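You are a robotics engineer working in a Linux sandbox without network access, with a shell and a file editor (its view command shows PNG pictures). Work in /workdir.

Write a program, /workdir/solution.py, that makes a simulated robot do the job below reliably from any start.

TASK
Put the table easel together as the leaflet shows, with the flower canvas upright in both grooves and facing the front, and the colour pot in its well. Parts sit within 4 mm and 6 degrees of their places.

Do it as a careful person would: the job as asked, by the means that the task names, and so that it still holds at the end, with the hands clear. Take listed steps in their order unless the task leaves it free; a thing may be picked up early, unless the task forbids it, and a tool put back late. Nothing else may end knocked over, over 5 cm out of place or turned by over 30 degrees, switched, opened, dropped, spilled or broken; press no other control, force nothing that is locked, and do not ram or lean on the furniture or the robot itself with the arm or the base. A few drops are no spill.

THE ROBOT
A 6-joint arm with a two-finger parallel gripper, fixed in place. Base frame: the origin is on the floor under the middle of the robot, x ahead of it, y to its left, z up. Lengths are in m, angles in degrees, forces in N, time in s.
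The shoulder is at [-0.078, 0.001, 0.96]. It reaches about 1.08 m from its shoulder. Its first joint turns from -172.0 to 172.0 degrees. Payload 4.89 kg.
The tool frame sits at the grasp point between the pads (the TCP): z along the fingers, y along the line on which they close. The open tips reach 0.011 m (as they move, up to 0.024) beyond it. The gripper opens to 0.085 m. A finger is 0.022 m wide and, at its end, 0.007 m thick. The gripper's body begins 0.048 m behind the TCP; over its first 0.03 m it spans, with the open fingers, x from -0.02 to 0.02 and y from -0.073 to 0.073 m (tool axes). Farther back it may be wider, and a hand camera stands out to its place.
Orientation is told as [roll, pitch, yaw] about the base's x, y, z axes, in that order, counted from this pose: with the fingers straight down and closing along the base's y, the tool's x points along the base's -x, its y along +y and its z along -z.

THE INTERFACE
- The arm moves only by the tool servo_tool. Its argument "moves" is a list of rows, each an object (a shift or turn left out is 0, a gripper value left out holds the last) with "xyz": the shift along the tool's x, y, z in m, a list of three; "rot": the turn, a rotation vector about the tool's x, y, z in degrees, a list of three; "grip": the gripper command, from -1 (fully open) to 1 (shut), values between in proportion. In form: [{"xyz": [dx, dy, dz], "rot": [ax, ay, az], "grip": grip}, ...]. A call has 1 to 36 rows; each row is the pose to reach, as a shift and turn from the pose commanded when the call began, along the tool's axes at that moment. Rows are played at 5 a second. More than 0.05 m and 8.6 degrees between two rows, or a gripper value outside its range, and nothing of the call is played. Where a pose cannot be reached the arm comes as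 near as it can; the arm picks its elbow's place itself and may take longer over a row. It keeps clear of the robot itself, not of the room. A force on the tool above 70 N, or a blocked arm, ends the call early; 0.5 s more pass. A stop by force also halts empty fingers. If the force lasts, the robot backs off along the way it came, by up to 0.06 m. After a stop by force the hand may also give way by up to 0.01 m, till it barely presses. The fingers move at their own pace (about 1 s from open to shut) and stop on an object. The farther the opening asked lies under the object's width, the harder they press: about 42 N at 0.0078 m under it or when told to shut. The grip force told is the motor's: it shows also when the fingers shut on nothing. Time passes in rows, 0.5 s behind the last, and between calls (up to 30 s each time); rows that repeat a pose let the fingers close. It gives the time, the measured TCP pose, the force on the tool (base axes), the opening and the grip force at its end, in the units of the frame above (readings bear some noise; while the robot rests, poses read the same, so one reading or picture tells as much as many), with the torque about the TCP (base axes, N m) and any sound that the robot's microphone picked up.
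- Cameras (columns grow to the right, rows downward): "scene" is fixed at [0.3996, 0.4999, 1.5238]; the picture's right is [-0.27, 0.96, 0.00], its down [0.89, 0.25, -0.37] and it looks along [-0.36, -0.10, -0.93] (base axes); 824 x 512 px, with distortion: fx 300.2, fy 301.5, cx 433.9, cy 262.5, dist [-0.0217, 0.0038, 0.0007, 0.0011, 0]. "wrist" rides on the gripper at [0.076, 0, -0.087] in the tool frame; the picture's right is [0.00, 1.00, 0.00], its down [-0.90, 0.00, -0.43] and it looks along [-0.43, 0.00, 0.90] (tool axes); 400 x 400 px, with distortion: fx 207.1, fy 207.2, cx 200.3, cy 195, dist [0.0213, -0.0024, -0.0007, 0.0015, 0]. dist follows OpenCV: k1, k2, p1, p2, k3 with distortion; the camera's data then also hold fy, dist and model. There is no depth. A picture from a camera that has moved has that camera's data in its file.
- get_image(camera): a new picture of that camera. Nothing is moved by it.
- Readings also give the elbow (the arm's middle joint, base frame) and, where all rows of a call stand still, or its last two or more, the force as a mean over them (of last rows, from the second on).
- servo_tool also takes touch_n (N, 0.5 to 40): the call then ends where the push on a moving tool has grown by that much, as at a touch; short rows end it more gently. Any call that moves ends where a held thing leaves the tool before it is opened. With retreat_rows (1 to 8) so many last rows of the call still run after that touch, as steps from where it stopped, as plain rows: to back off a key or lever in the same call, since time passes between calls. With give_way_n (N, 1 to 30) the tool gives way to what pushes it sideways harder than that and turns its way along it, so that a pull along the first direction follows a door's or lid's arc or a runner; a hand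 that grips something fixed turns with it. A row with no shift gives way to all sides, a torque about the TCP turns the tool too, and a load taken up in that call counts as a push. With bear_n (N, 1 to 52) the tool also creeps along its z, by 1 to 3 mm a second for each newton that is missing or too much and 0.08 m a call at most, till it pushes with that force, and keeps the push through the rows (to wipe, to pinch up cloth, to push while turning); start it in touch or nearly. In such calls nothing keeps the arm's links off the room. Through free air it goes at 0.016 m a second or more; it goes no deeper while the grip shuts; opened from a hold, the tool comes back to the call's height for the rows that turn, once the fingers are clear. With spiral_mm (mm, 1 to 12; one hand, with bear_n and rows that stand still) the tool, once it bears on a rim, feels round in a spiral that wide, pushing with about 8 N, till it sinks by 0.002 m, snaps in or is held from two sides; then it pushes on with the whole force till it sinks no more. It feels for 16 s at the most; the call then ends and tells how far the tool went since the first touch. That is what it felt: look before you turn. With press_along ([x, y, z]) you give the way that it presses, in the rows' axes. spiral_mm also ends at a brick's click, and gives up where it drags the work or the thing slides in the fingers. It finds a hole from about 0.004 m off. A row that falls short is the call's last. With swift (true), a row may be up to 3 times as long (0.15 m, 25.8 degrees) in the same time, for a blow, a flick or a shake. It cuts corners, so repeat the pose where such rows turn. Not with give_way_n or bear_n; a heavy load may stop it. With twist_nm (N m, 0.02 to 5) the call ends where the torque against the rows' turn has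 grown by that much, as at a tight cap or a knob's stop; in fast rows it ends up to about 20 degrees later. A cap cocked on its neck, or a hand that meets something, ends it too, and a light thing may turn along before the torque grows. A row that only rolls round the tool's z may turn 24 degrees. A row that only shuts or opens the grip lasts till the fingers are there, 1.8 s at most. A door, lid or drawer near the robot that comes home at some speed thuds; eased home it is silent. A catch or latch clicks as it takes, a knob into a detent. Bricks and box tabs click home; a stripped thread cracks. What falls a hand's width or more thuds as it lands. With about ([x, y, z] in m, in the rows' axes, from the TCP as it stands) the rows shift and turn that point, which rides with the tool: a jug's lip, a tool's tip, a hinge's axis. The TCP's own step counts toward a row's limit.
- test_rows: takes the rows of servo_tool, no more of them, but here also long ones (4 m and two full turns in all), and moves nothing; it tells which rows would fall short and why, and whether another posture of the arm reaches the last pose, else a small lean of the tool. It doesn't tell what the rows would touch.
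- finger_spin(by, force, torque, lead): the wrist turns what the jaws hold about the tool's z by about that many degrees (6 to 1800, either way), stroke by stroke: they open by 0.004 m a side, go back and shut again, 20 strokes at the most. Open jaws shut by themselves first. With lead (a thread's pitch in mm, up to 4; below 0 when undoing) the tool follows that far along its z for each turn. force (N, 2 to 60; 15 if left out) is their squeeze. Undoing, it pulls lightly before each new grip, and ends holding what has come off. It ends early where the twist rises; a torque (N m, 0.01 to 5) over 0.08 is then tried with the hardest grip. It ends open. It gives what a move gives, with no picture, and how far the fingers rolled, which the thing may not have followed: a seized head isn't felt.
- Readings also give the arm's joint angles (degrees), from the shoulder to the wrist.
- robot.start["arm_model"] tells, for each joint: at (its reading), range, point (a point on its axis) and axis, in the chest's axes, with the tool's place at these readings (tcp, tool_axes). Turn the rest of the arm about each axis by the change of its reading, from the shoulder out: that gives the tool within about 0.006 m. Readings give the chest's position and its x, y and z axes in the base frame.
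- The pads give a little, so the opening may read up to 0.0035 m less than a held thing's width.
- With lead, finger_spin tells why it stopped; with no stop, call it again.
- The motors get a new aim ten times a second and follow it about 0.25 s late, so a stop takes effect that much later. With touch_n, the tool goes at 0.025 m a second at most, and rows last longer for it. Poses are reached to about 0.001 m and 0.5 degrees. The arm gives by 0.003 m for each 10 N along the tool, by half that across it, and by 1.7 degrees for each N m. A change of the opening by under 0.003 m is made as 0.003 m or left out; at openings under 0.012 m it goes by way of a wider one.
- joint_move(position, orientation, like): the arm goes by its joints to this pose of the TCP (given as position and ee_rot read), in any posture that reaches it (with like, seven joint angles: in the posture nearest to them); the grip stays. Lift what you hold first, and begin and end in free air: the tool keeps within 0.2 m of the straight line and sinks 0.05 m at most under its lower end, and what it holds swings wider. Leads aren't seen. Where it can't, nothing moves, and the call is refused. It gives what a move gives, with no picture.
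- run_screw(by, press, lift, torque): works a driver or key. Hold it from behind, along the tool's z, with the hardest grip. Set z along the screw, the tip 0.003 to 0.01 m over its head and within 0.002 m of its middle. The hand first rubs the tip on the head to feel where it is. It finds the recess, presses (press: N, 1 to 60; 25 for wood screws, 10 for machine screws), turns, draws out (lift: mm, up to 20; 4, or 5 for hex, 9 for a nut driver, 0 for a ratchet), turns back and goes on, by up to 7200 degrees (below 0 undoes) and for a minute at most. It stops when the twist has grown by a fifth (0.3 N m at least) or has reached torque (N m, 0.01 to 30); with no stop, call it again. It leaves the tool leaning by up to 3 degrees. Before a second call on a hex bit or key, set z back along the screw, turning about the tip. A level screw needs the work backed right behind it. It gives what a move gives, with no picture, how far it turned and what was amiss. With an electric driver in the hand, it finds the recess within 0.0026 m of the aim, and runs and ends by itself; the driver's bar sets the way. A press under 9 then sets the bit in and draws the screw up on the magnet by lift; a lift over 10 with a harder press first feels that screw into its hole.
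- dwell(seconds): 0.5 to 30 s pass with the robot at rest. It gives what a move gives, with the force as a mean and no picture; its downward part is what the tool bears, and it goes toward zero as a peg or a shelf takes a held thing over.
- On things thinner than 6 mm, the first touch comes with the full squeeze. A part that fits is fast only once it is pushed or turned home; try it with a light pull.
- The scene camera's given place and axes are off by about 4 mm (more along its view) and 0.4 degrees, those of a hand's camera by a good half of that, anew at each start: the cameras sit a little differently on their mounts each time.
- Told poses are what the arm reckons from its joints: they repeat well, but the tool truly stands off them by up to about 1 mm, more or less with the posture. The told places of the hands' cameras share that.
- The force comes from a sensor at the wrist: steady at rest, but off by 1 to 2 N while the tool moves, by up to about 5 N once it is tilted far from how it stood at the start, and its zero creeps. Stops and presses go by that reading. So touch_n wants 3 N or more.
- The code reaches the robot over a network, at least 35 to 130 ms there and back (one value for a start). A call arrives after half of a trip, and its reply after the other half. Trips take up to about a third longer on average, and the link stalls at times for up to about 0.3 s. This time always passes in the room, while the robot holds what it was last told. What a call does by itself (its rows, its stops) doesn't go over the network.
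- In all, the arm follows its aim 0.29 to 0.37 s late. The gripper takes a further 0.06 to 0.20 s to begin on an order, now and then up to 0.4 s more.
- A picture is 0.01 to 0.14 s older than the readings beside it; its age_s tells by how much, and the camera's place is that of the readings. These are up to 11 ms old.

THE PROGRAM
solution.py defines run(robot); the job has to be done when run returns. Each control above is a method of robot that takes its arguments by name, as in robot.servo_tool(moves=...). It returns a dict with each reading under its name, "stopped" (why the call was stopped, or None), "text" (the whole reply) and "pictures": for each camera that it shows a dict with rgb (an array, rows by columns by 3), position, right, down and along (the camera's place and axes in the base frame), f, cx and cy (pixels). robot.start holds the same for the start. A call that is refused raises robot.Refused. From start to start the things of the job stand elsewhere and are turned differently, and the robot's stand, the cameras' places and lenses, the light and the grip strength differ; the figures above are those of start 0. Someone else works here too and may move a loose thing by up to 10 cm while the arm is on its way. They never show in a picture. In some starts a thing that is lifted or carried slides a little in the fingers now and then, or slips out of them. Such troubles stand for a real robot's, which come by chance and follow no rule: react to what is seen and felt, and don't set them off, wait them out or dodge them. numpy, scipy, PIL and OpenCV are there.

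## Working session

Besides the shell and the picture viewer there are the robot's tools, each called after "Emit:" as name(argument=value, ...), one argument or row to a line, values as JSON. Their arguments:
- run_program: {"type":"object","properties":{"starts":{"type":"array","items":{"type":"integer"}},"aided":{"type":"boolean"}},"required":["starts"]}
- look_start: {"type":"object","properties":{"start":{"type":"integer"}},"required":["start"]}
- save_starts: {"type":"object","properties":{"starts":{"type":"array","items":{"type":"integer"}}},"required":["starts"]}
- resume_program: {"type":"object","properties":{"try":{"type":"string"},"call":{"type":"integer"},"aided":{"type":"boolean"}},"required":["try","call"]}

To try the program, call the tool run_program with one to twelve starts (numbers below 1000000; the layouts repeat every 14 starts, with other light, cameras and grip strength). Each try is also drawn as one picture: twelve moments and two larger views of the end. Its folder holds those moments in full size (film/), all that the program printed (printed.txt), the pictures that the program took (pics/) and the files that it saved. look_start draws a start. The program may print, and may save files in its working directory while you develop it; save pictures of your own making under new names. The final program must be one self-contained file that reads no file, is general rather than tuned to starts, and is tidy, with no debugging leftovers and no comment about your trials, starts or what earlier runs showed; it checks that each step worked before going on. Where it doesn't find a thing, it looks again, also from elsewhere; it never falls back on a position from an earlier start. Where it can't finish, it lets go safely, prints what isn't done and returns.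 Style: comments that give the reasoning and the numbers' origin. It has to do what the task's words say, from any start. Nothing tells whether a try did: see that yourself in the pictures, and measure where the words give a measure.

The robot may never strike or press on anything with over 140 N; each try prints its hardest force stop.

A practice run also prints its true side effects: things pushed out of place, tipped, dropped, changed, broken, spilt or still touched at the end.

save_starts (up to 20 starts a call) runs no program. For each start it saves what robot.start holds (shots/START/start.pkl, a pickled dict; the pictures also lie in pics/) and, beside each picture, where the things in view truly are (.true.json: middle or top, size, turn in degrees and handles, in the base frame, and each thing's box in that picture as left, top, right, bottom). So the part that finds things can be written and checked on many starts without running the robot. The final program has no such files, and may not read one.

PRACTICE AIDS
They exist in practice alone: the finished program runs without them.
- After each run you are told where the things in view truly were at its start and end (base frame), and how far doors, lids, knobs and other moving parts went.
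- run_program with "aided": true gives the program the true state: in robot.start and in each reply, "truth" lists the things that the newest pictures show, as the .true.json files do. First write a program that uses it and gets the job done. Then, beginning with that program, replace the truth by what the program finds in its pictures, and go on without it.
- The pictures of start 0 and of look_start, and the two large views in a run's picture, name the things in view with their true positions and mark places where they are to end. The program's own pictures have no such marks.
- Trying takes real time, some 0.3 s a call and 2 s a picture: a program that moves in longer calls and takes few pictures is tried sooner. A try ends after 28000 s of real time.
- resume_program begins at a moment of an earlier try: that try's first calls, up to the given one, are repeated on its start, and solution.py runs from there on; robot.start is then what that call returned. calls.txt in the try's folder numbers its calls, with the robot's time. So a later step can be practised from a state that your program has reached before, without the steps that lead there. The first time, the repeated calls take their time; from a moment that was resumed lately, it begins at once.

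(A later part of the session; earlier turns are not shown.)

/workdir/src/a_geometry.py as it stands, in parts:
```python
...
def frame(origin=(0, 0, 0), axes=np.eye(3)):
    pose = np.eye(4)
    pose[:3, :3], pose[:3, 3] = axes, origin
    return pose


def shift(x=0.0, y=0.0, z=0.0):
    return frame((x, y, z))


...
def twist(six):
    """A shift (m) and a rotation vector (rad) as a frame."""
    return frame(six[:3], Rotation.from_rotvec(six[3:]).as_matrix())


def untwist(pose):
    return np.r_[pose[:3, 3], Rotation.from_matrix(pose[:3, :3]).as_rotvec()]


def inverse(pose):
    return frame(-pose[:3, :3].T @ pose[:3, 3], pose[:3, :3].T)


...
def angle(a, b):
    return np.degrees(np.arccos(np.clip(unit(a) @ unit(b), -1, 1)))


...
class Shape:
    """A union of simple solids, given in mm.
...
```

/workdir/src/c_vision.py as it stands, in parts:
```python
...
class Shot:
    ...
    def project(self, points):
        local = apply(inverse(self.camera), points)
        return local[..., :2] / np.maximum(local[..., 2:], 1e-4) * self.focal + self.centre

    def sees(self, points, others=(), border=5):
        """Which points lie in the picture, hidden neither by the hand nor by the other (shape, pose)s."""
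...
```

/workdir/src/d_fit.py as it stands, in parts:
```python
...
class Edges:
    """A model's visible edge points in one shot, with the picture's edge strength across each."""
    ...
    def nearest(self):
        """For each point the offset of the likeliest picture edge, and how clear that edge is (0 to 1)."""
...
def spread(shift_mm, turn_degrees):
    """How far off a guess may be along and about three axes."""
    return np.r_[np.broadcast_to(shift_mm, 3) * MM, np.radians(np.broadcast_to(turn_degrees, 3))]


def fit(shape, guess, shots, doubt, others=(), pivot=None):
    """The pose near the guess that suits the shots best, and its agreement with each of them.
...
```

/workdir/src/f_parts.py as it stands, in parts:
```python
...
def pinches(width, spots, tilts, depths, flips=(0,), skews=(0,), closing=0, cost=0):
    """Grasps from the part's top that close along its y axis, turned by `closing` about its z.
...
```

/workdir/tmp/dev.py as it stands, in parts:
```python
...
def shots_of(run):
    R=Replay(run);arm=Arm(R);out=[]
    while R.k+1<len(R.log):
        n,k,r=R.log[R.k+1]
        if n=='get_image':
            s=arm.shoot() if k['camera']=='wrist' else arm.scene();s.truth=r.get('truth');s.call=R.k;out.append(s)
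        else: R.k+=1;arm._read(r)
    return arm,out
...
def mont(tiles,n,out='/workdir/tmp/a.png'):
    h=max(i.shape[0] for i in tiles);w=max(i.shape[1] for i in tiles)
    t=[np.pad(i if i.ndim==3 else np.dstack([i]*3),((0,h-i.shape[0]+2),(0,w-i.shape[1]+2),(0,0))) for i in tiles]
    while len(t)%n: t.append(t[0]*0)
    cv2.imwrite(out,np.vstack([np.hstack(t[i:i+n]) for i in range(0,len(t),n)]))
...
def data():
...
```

View /workdir/tmp/a.png

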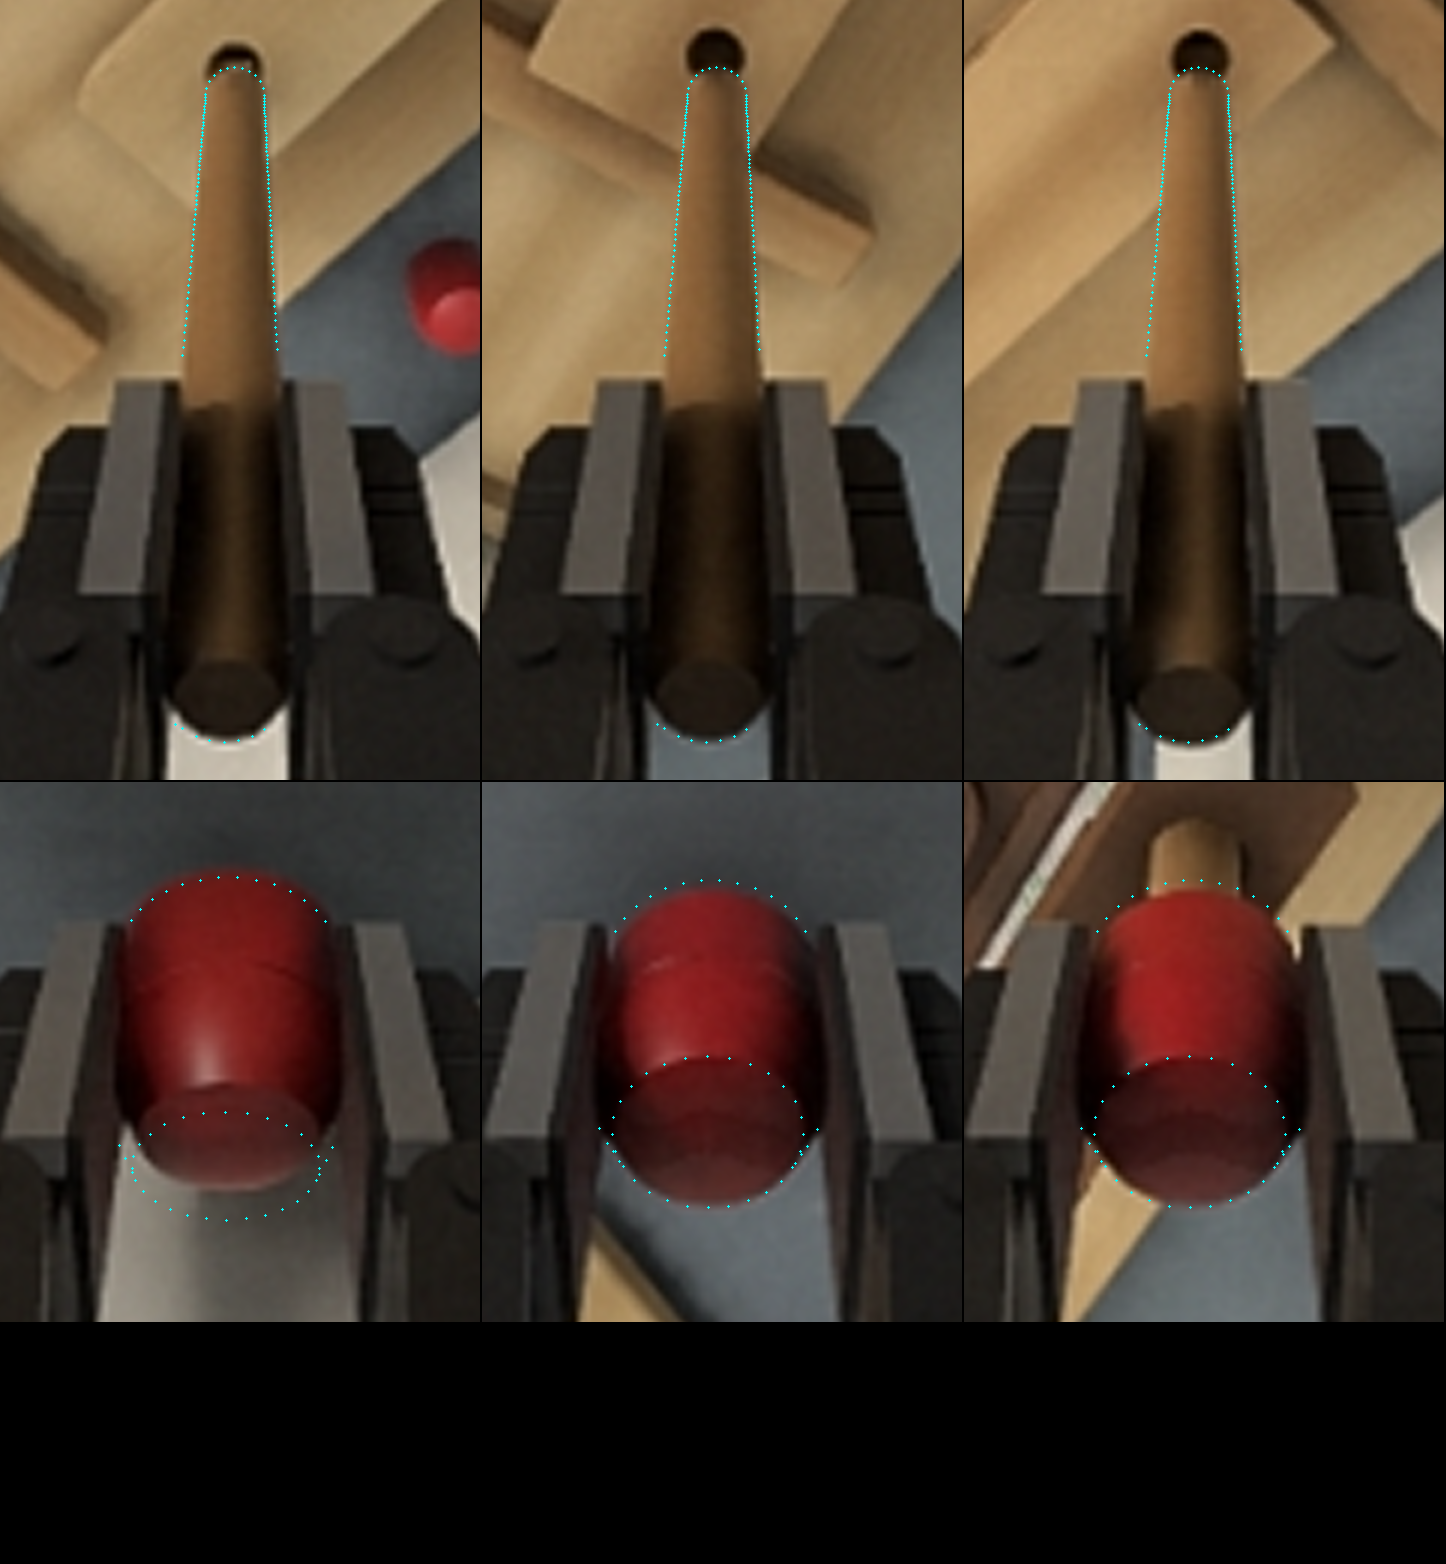

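```bash
cd /workdir && cat > tmp/t14.py <<'E'
exec(open('tmp/dev.py').read())
D=data()
c=[]
for run,(S,T,B) in D.items():
    for t in T:
        if 'knob' in t['name']:
            for s in S:
                p=np.array(t['centre']);d=np.linalg.norm(s.eye-p)
                if s.sees(p[None],[],25)[0] and d<0.3:
                    side=angle(s.eye-p,Z) if t['tilt']<5 else 90
                    if side>38: c.append((d,s,t))
c.sort(key=lambda x:x[0]);tiles=[]
for d,s,t in c[:18]:
    u=s.project(np.array(t['centre'])).round().astype(int);print(round(d,3),t['tilt'],end='; ')
    tiles.append(cv2.resize(s.rgb[u[1]-22:u[1]+22,u[0]-22:u[0]+22,::-1].astype(np.uint8),None,fx=5.5,fy=5.5,interpolation=cv2.INTER_CUBIC))
arm,S=shots_of('012_start1')
for k in (52,53):
    s=S[k-1];t=[t for t in s.truth if 'knob' in t['name'] and t['centre'][2]>.9][0];u=s.project(np.array(t['centre'])).round().astype(int)
    tiles.append(cv2.resize(s.rgb[u[1]-22:u[1]+22,u[0]-22:u[0]+22,::-1].astype(np.uint8),None,fx=5.5,fy=5.5,interpolation=cv2.INTER_CUBIC))
mont(tiles,5)
E
python3 tmp/t14.py
```

```text
0.24 90; 0.244 0; 0.252 0; 0.263 90; 0.281 0; 0.283 90; 0.292 90; 0.293 90; 0.293 90; 0.293 0; 
```

View /workdir/tmp/a.png

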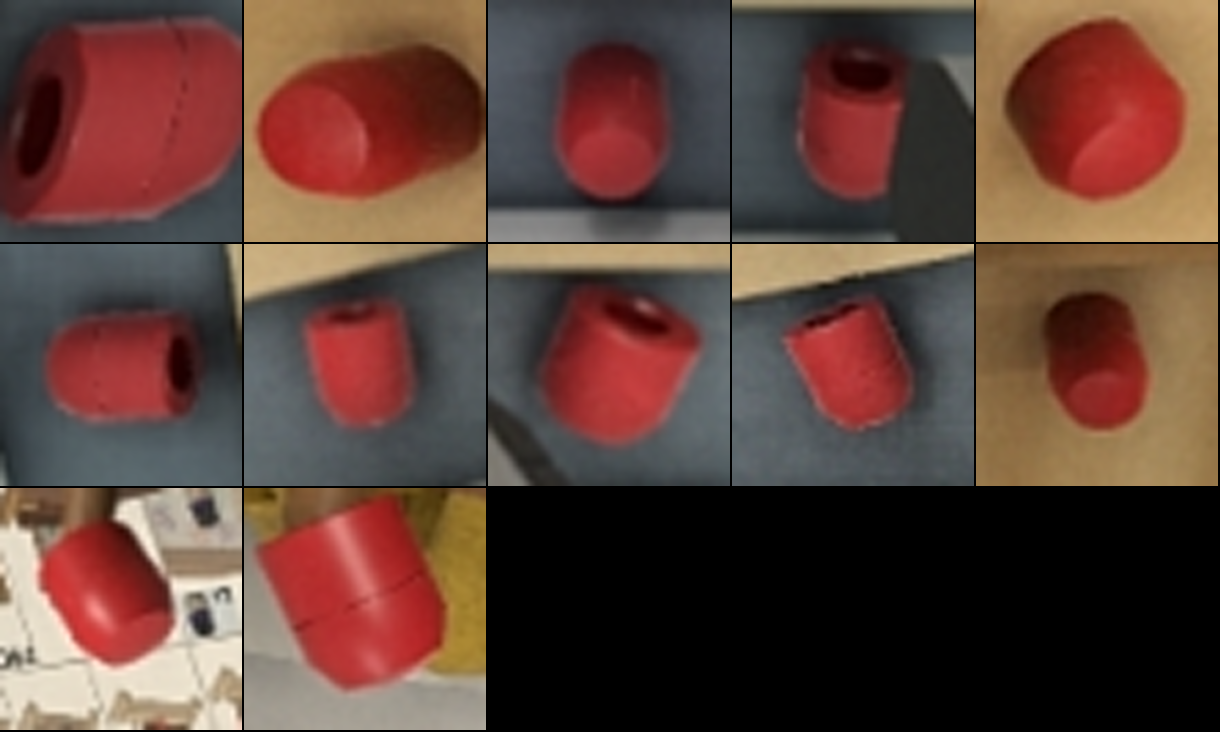

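```bash
cd /workdir && cat > tmp/t15.py <<'E'
exec(open('tmp/dev.py').read())
np.set_printoptions(precision=1)
arm,S=shots_of('012_start1')
mount=arm.told_mount@twist(np.array([2.3,1.2,-6.5,-0.8,1.8,-3.3])/1000)
for s in S:
    if s.tool is not None: s.camera=s.tool@mount
for r0,z1,rt in itertools.product((12,11.8),(20,22),(8,8.5,9)):
    K=Shape(lathes=[(0,0,[(r0,0),(r0,z1),(rt,28)])],spacing=2)
    out=''
    for k,tilt,dep in ((50,15,3),(51,15,3),(57,0,6),(58,0,6)):
        s=S[k-1];g=min((pinches(24,[(0,0,10)],[t],[dep])[0] for t in (tilt,-tilt)),key=lambda g:angle((s.tool@inverse(g.tool))[:3,2],Z))
        P,a=fit(K,s.tool@inverse(g.tool),[s],spread((4,.7,5),(.7,5,.7)),pivot=s.tool@shift(z=.016))
        out+=' %s'%(untwist(inverse(s.tool)@P@g.tool)*([1000]*3+[57.3]*3))[[0,2,4]]
    res=[]
    for ks,c in (((47,48),(.313,.616,.740)),((54,55),(.122,.365,.740)),((12,13),(.313,.616,.740))):
        sh=[S[k-1] for k in ks];P,a=fit(K,frame(c),sh,spread((2,2,2),(.1,.1,.1)))
        for s in sh:
            o,cl=Edges(s,K,P,[],1.5).nearest();res.append(np.sum(cl*abs(o))/cl.sum())
        out+=' z%.1f'%((P[2,3]-.74)*1000)
    print(r0,z1,rt,out,'res %.3f'%np.mean(res))
E
python3 tmp/t15.py
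```

```text
12 20 8  [ 2.2 -0.5 -6.4] [ 2.  -0.2 -6.2] [ 2.8 -3.2 -5.5] [ 2.8 -3.2 -5.4] z0.0 z-0.3 z-0.6 res 0.434
12 20 8.5  [ 0.5  1.3 -4.4] [ 0.6  1.2 -4.5] [ 1.1 -1.2 -3.9] [ 1.1 -1.3 -3.8] z-0.9 z-1.2 z-0.9 res 0.473
12 20 9  [-1.2  2.9 -2.3] [-1.2  3.  -2.2] [-1.2  1.6 -1.9] [-1.3  1.6 -1.7] z-1.5 z-1.7 z-1.2 res 0.428
12 22 8  [ 1.6  0.2 -6. ] [ 1.4  0.6 -5.7] [ 2.4 -2.7 -5.2] [ 2.3 -2.6 -5. ] z-0.4 z-0.9 z-0.8 res 0.501
12 22 8.5  [-0.   1.8 -4. ] [ 0.1  1.9 -4. ] [ 0.3 -0.2 -3.4] [ 0.4 -0.3 -3.3] z-1.1 z-1.6 z-1.0 res 0.468
12 22 9  [-1.4  3.2 -2.2] [-1.5  3.4 -2. ] [-1.7  2.2 -1.6] [-1.7  2.2 -1.4] z-1.5 z-2.0 z-1.3 res 0.431
11.8 20 8  [ 2.4 -0.8 -6.1] [ 2.4 -0.7 -5.8] [ 3.2 -3.7 -5.3] [ 3.3 -3.8 -5.2] z-0.1 z-0.3 z-0.6 res 0.407
11.8 20 8.5  [ 0.9  0.8 -4.2] [ 1.1  0.6 -4.1] [ 1.4 -1.7 -3.6] [ 1.4 -1.6 -3.6] z-1.1 z-1.2 z-0.9 res 0.428
11.8 20 9  [-0.9  2.5 -2. ] [-0.9  2.6 -1.8] [-1.   1.3 -1.4] [-1.   1.3 -1.3] z-1.6 z-1.7 z-1.3 res 0.372
11.8 22 8  [ 2.  -0.3 -5.7] [ 1.8  0.1 -5.3] [ 2.6 -3.  -4.9] [ 2.7 -3.  -4.7] z-0.4 z-0.7 z-0.8 res 0.429
11.8 22 8.5  [ 0.6  1.1 -3.9] [ 0.6  1.2 -3.7] [ 0.6 -0.6 -3.1] [ 0.7 -0.7 -3.1] z-1.0 z-1.4 z-1.0 res 0.422
11.8 22 9  [-1.   2.7 -1.9] [-1.1  2.9 -1.6] [-1.3  1.7 -1.3] [-1.3  1.7 -1.2] z-1.5 z-1.8 z-1.3 res 0.380
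```

```bash
cd /workdir && python3 - <<'E'
import pickle
log=pickle.load(open('runs/012_start1/log.pkl','rb'))
for i,(n,k,r) in enumerate(log):
    if n!='get_image' and (r['joint angles'][3]>140 or 'out of reach' in r['text']): print(i,r['position'],r['ee_rot'],r['joint angles'],'out of reach' in r['text'])
print(log[194][2]['text'][:900])
print(log[162][2]['text'][:600])
E
cat > solution.py <<'E'
import numpy as np
def run(robot):
    print(robot.start['position'])
    r=robot.servo_tool(moves=[{"xyz":[0.0006,0,0.0],"rot":[0,0,0]},{"xyz":[0.0012,0,0.008]},{"xyz":[0.0012,0,0.008]}])
    for k in range(22):
        r=robot.servo_tool(moves=[{"xyz":[0,0,0.001]}])
        print(r['position'],r['wrist_force'],r['stopped'] or '', [l[:60] for l in r['text'].split('\n') if 'heard' in l] or '')
        if r['wrist_force'][2]>22: break
    robot.servo_tool(moves=[{"grip":0}])
    robot.servo_tool(moves=[{"xyz":[0,0,-0.04]}])
    robot.get_image(camera='wrist')
E
```

```text
73 [0.2237, 0.336, 0.9363] [0.2, -15.0, 20.7] [47.5, -16.2, 0.0, 140.6, 137.9, 96.5, 26.0] False
171 [0.1274, 0.3682, 0.8591] [-0.2, -15.0, 40.4] [62.6, -4.1, 0.0, 147.5, 157.3, 95.8, 21.5] False
173 [0.1198, 0.3707, 0.8598] [0.1, -15.0, 120.2] [49.9, -7.4, 0.0, 146.6, 144.2, 75.8, -69.8] False
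175 [0.1198, 0.3707, 0.8598] [0.1, -15.0, 120.2] [49.9, -7.4, 0.0, 146.6, 144.2, 75.9, -69.7] False
176 [0.1215, 0.365, 0.8219] [-0.1, -0.1, 59.8] [59.2, 2.6, 0.0, 142.3, 144.9, 90.1, -0.6] False
178 [0.1215, 0.365, 0.8219] [-0.1, 0.0, 59.9] [59.2, 2.6, 0.0, 142.3, 144.9, 90.1, -0.6] False
179 [0.1214, 0.3649, 0.7673] [-0.1, 0.0, 59.9] [59.2, 13.5, 0.0, 144.7, 158.2, 90.1, -0.6] False
180 [0.1214, 0.3648, 0.7668] [-0.1, 0.0, 59.9] [59.2, 13.6, 0.0, 144.7, 158.3, 90.1, -0.6] False
181 [0.1215, 0.3648, 0.7922] [-0.1, 0.0, 59.9] [59.2, 8.3, 0.0, 143.8, 152.1, 90.1, -0.6] False
188 [0.1187, 0.3627, 0.833] [-0.2, -1.2, 60.0] [59.5, -0.5, 0.0, 143.1, 143.9, 90.1, -0.5] False
189 [0.1179, 0.361, 0.8337] [-0.6, -1.6, 60.1] [59.8, -0.3, 0.0, 143.1, 144.4, 90.6, -0.3] False
192 [0.1237, 0.366, 0.924] [-0.1, -15.5, 40.6] [63.1, -15.5, 0.0, 142.7, 141.6, 95.9, 21.7] False
194 [0.1224, 0.3671, 0.9239] [-0.9, -13.2, 57.5] [60.3, -16.3, 0.0, 142.4, 139.3, 91.5, 2.7] True
218 [0.3293, 0.2844, 0.8613] [-0.1, -15.1, 7.4] [30.4, -1.8, 0.0, 145.0, 157.1, 96.0, 22.4] False
220 [0.3253, 0.2908, 0.8616] [-0.1, -14.9, 87.3] [18.4, -4.5, 0.0, 144.0, 145.0, 76.2, -68.2] False
222 [0.3287, 0.2843, 0.8617] [0.2, -14.8, 7.2] [30.2, -2.0, 0.0, 145.0, 156.6, 95.6, 22.4] False
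224 [0.3252, 0.2905, 0.862] [0.0, -14.9, 87.2] [18.4, -4.6, 0.0, 144.0, 144.8, 76.1, -68.1] False
226 [0.3252, 0.2905, 0.862] [0.0, -14.9, 87.1] [18.4, -4.6, 0.0, 144.0, 144.9, 76.1, -68.1] False
249 [0.3287, 0.284, 0.8613] [0.3, -14.9, 7.4] [30.1, -2.1, 0.0, 145.2, 157.0, 95.4, 22.0] False
251 [0.3247, 0.2903, 0.8618] [-0.1, -14.9, 87.2] [18.4, -4.7, 0.0, 144.1, 145.1, 76.1, -68.1] False
253 [0.3287, 0.2845, 0.8609] [0.0, -15.0, 7.4] [30.4, -1.9, 0.0, 145.1, 157.1, 95.8, 22.3] False
255 [0.3252, 0.2912, 0.8611] [-0.1, -15.1, 87.2] [18.4, -4.5, 0.0, 144.1, 145.2, 76.0, -68.2] False
257 [0.3252, 0.2912, 0.8611] [-0.1, -15.1, 87.2] [18.4, -4.5, 0.0, 144.1, 145.3, 76.0, -68.1] False
280 [0.3284, 0.2836, 0.8619] [0.1, -14.8, 7.3] [30.1, -2.2, 0.0, 145.1, 156.7, 95.6, 22.1] False
282 [0.3245, 0.2899, 0.862] [0.0, -15.1, 87.1] [18.2, -4.8, 0.0, 144.2, 144.9, 76.0, -68.2] False
284 [0.3291, 0.2841, 0.8617] [-0.3, -15.2, 7.4] [30.5, -1.9, 0.0, 145.0, 157.0, 96.2, 22.4] False
286 [0.3251, 0.2903, 0.862] [-0.1, -15.2, 87.4] [18.2, -4.7, 0.0, 144.2, 145.0, 75.9, -68.5] False
288 [0.3251, 0.2903, 0.862] [-0.1, -15.2, 87.3] [18.2, -4.7, 0.0, 144.2, 145.0, 75.9, -68.4] False
311 [0.3227, 0.3071, 0.866] [-0.1, -15.3, 10.4] [34.0, -0.9, 0.0, 143.0, 156.2, 96.2, 22.9] False
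313 [0.3182, 0.3128, 0.8657] [0.0, -14.9, 90.0] [22.3, -3.2, 0.0, 142.0, 144.5, 76.3, -67.0] False
315 [0.3225, 0.3069, 0.8664] [-0.1, -15.1, 10.1] [33.9, -0.9, 0.0, 142.9, 155.7, 96.1, 23.0] False
317 [0.3182, 0.3133, 0.8657] [0.0, -15.1, 89.9] [22.3, -3.3, 0.0, 142.1, 144.7, 76.1, -67.0] False
clock: 423.1
position: [0.1224, 0.3671, 0.9239]
ee_rot: [-0.9, -13.2, 57.5]
wrist_force: [0.1, 1.4, 0.7]
torque: [-0.2, 0.04, 0.01]
finger_gap: 0.0851
finger_force: 0.1
joint angles: [60.3, -16.3, 0.0, 142.4, 139.3, 91.5, 2.7]
elbow: [-0.0051, -0.1, 1.368]
out of reach, approached as far as the arm can: row 4 (row 4: the arm would meet the robot's body; short by 0.001 m and 6.0 degrees)
joints allow a turn about the tool's z of: [170.0, -170.0]
chest position: [-0.0001, -0.0001, 0.9599]
chest axes: [[1.0, 0.0, 0.0], [0.0, 1.0, 0.0], [0.0, 0.0, 1.0]]
stops so far: 1, the hardest at 85 N
clock: 355.6
position: [0.5604, 0.4983, 0.9455]
ee_rot: [0.3, -12.9, -15.0]
wrist_force: [0.0, 1.0, 0.5]
torque: [-0.11, 0.05, -0.03]
finger_gap: 0.0236
finger_force: 27.3
joint angles: [37.4, 29.7, 0.0, 84.8, 122.6, 100.0, 51.7]
elbow: [0.2229, 0.1329, 1.329]
joints allow a turn about the tool's z of: [120.0, -220.0]
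chest position: [-0.0001, 0.0, 0.96]
chest axes: [[1.0, 0.0, 0.0], [0.0, 1.0, 0.0], [0.0, 0.0, 1.0]]
stopped in row 33: the force on the tool changed by as much as was asked; the commanded pose now lies on the row's line, as far along as the tool got
```

Emit:
resume_program(
  try="012_start1",
  call=184,
  aided=true,
)

```text
start 1: the program ran to its end; ended at 422 s after 26 calls; force stops 0; side effects: none; picture: runs/013_start1/film.png
truly, at the start (base frame, m): easel post middle [0.305, 0.527, 0.834], turned 0.0 degrees; post knob middle [0.122, 0.365, 0.754], turned 95.0 degrees; easel post middle [0.235, 0.527, 0.834], turned 0.0 degrees; post knob middle [0.313, 0.616, 0.754], turned 66.0 degrees; easel ledge middle [0.254, 0.349, 0.759], turned 108.0 degrees; flower canvas middle [0.735, 0.502, 0.794], turned -90.0 degrees; clamp bar middle [0.761, 0.353, 0.759], turned -5.0 degrees; sealed colour pot middle [0.495, 0.347, 0.769], turned 0.0 degrees; easel work board middle [0.495, 0.437, 0.759], turned 0.0 degrees; easel foot middle [0.495, 0.489, 0.767], turned 0.0 degrees
truly, at the end (base frame, m): post knob middle [0.42, 0.495, 0.933], turned 80.0 degrees; easel post middle [0.425, 0.498, 0.84], turned -12.0 degrees; post knob middle [0.563, 0.498, 0.933], turned -32.0 degrees; easel ledge middle [0.495, 0.473, 0.795], turned 0.0 degrees; flower canvas middle [0.495, 0.498, 0.844], turned 0.0 degrees; clamp bar middle [0.5, 0.498, 0.893], turned -1.0 degrees; sealed colour pot middle [0.495, 0.347, 0.769], turned 0.0 degrees; easel foot middle [0.495, 0.489, 0.767], turned 0.0 degrees; easel work board middle [0.495, 0.437, 0.759], turned 0.0 degrees; painting shirt middle [0.436, 0.785, 0.776], its own corners (two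 of the hem, then the upper outer ends) [[0.44, 0.706, 0.745], [0.432, 0.778, 0.745], [0.534, 0.834, 0.745], [0.359, 0.73, 0.745]], the middle of its top edge [0.459, 0.869, 0.749], 21% lying open; washing tub middle [0.445, 0.782, 0.782], turned 0.0 degrees
[0.4259, 0.4974, 0.9642]
[0.4246, 0.497, 0.9558] [0.1, 0.7, -0.3]  
[0.4244, 0.4969, 0.9547] [-0.3, 0.3, -0.3]  
[0.4244, 0.4971, 0.9538] [-0.3, 0.8, -0.3]  
[0.4244, 0.4972, 0.9526] [-0.1, 1.1, -0.5]  
[0.4245, 0.4972, 0.9518] [0.0, 0.9, 0.2]  
[0.4245, 0.4972, 0.9517] [0.1, 1.1, 2.3]  
[0.4246, 0.4972, 0.9516] [0.2, 0.9, 4.6]  
[0.424, 0.4973, 0.9515] [0.6, 0.4, 6.9]  
[0.4244, 0.4974, 0.9513] [0.6, 0.3, 8.7]  
[0.4247, 0.4965, 0.9498] [0.2, 0.4, 8.3]  
[0.4243, 0.4968, 0.9489] [0.4, 0.1, 8.0]  
[0.4245, 0.497, 0.9487] [0.3, 0.2, 9.0]  
[0.4239, 0.4974, 0.9479] [0.3, 0.5, 9.6]  
[0.4244, 0.4969, 0.9477] [-0.8, 0.5, 10.7]  
[0.4241, 0.4976, 0.9471] [-0.1, 0.9, 11.9]  
[0.4248, 0.4968, 0.9469] [-0.4, 0.8, 12.4]  
[0.4243, 0.4967, 0.9458] [-0.1, 1.0, 13.2]  
[0.4242, 0.4972, 0.9454] [0.2, 1.0, 14.2]  
[0.4241, 0.4971, 0.9444] [0.1, 0.4, 15.2]  
[0.4248, 0.4973, 0.9446] [0.0, 0.8, 17.5]  
[0.4246, 0.4971, 0.9434] [-0.4, 0.9, 18.1]  
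[0.4245, 0.497, 0.9428] [-0.1, 1.2, 17.9]
```

```bash
cd /workdir && sed -i 's/0\.0006,0,0.0/-0.0009,0,0.0/; s/0\.0012,0,0.008/-0.0018,0,0.008/g; s/range(22)/range(28)/' solution.py && cat solution.py | head -5
```

```text
import numpy as np
def run(robot):
    print(robot.start['position'])
    r=robot.servo_tool(moves=[{"xyz":[-0.0009,0,0.0],"rot":[0,0,0]},{"xyz":[-0.0018,0,0.008]},{"xyz":[-0.0018,0,0.008]}])
    for k in range(28):
```

Emit:
resume_program(
  try="012_start1",
  call=184,
  aided=true,
)

```text
start 1: the program ran to its end; ended at 427 s after 32 calls; force stops 0; side effects: none; picture: runs/014_start1/film.png
truly, at the start (base frame, m): easel post middle [0.305, 0.527, 0.834], turned 0.0 degrees; post knob middle [0.122, 0.365, 0.754], turned 95.0 degrees; easel post middle [0.235, 0.527, 0.834], turned 0.0 degrees; post knob middle [0.313, 0.616, 0.754], turned 66.0 degrees; easel ledge middle [0.254, 0.349, 0.759], turned 108.0 degrees; flower canvas middle [0.735, 0.502, 0.794], turned -90.0 degrees; clamp bar middle [0.761, 0.353, 0.759], turned -5.0 degrees; sealed colour pot middle [0.495, 0.347, 0.769], turned 0.0 degrees; easel work board middle [0.495, 0.437, 0.759], turned 0.0 degrees; easel foot middle [0.495, 0.489, 0.767], turned 0.0 degrees
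truly, at the end (base frame, m): post knob middle [0.426, 0.498, 0.926], turned 70.0 degrees; easel post middle [0.425, 0.498, 0.84], turned -10.0 degrees; post knob middle [0.562, 0.498, 0.933], turned -33.0 degrees; easel ledge middle [0.495, 0.473, 0.795], turned 0.0 degrees; flower canvas middle [0.495, 0.498, 0.844], turned 0.0 degrees; clamp bar middle [0.499, 0.498, 0.893], turned -1.0 degrees; sealed colour pot middle [0.495, 0.347, 0.769], turned 0.0 degrees; easel foot middle [0.495, 0.489, 0.767], turned 0.0 degrees; easel work board middle [0.495, 0.437, 0.759], turned 0.0 degrees; painting shirt middle [0.436, 0.785, 0.776], its own corners (two of the hem, then the upper outer ends) [[0.44, 0.706, 0.745], [0.432, 0.778, 0.745], [0.534, 0.834, 0.745], [0.359, 0.73, 0.745]], the middle of its top edge [0.459, 0.869, 0.749], 21% lying open; washing tub middle [0.445, 0.782, 0.782], turned 0.0 degrees
[0.4259, 0.4974, 0.9642]
[0.4268, 0.4984, 0.9556] [0.0, 0.7, -0.6]  
[0.4265, 0.4983, 0.9546] [-0.3, 0.2, -0.4]  
[0.4267, 0.4984, 0.9537] [-0.1, 0.8, -0.4]  
[0.4266, 0.4981, 0.9525] [0.1, 1.2, -0.6]  
[0.4269, 0.4984, 0.9515] [0.0, 1.0, -0.3]  
[0.4266, 0.4984, 0.9502] [0.2, 0.9, 0.3]  
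[0.4268, 0.4981, 0.9492] [0.0, -0.3, 0.2]  
[0.4268, 0.4983, 0.9481] [0.6, 0.0, 0.6]  
[0.4268, 0.4984, 0.9479] [0.3, -0.1, 2.6]  
[0.4268, 0.4983, 0.9478] [0.3, 0.0, 3.3]  
[0.4269, 0.4984, 0.947] [0.2, -0.4, 3.6]  
[0.427, 0.4984, 0.9459] [-0.4, 0.3, 4.2]  
[0.4271, 0.4984, 0.9458] [-0.3, 0.3, 4.7]  
[0.4273, 0.4986, 0.9457] [-0.3, 0.4, 6.8]  
[0.4266, 0.4988, 0.9445] [0.0, 0.8, 6.9]  
[0.4272, 0.4977, 0.9437] [-0.2, -0.1, 7.5]  
[0.4267, 0.498, 0.9437] [-0.3, -0.4, 9.0]  
[0.4272, 0.4985, 0.9434] [-0.3, 0.1, 10.3]  
[0.427, 0.499, 0.9418] [0.2, 0.4, 9.7]  
[0.4268, 0.4985, 0.9415] [0.4, 0.3, 10.1]  
[0.4267, 0.499, 0.9413] [0.4, 0.2, 12.2]  
[0.4268, 0.4986, 0.9405] [0.2, 0.3, 12.5]  
[0.4272, 0.4986, 0.9391] [-0.4, 0.9, 12.2]  
[0.427, 0.4987, 0.9384] [-0.7, 0.8, 12.3]  
[0.4267, 0.4986, 0.938] [-0.2, 1.0, 13.1]  
[0.4265, 0.4981, 0.9371] [0.0, 0.9, 13.9]  
[0.427, 0.498, 0.9355] [0.6, 0.4, 13.7]  
[0.4267, 0.4982, 0.9349] [0.1, 0.4, 13.6]
```

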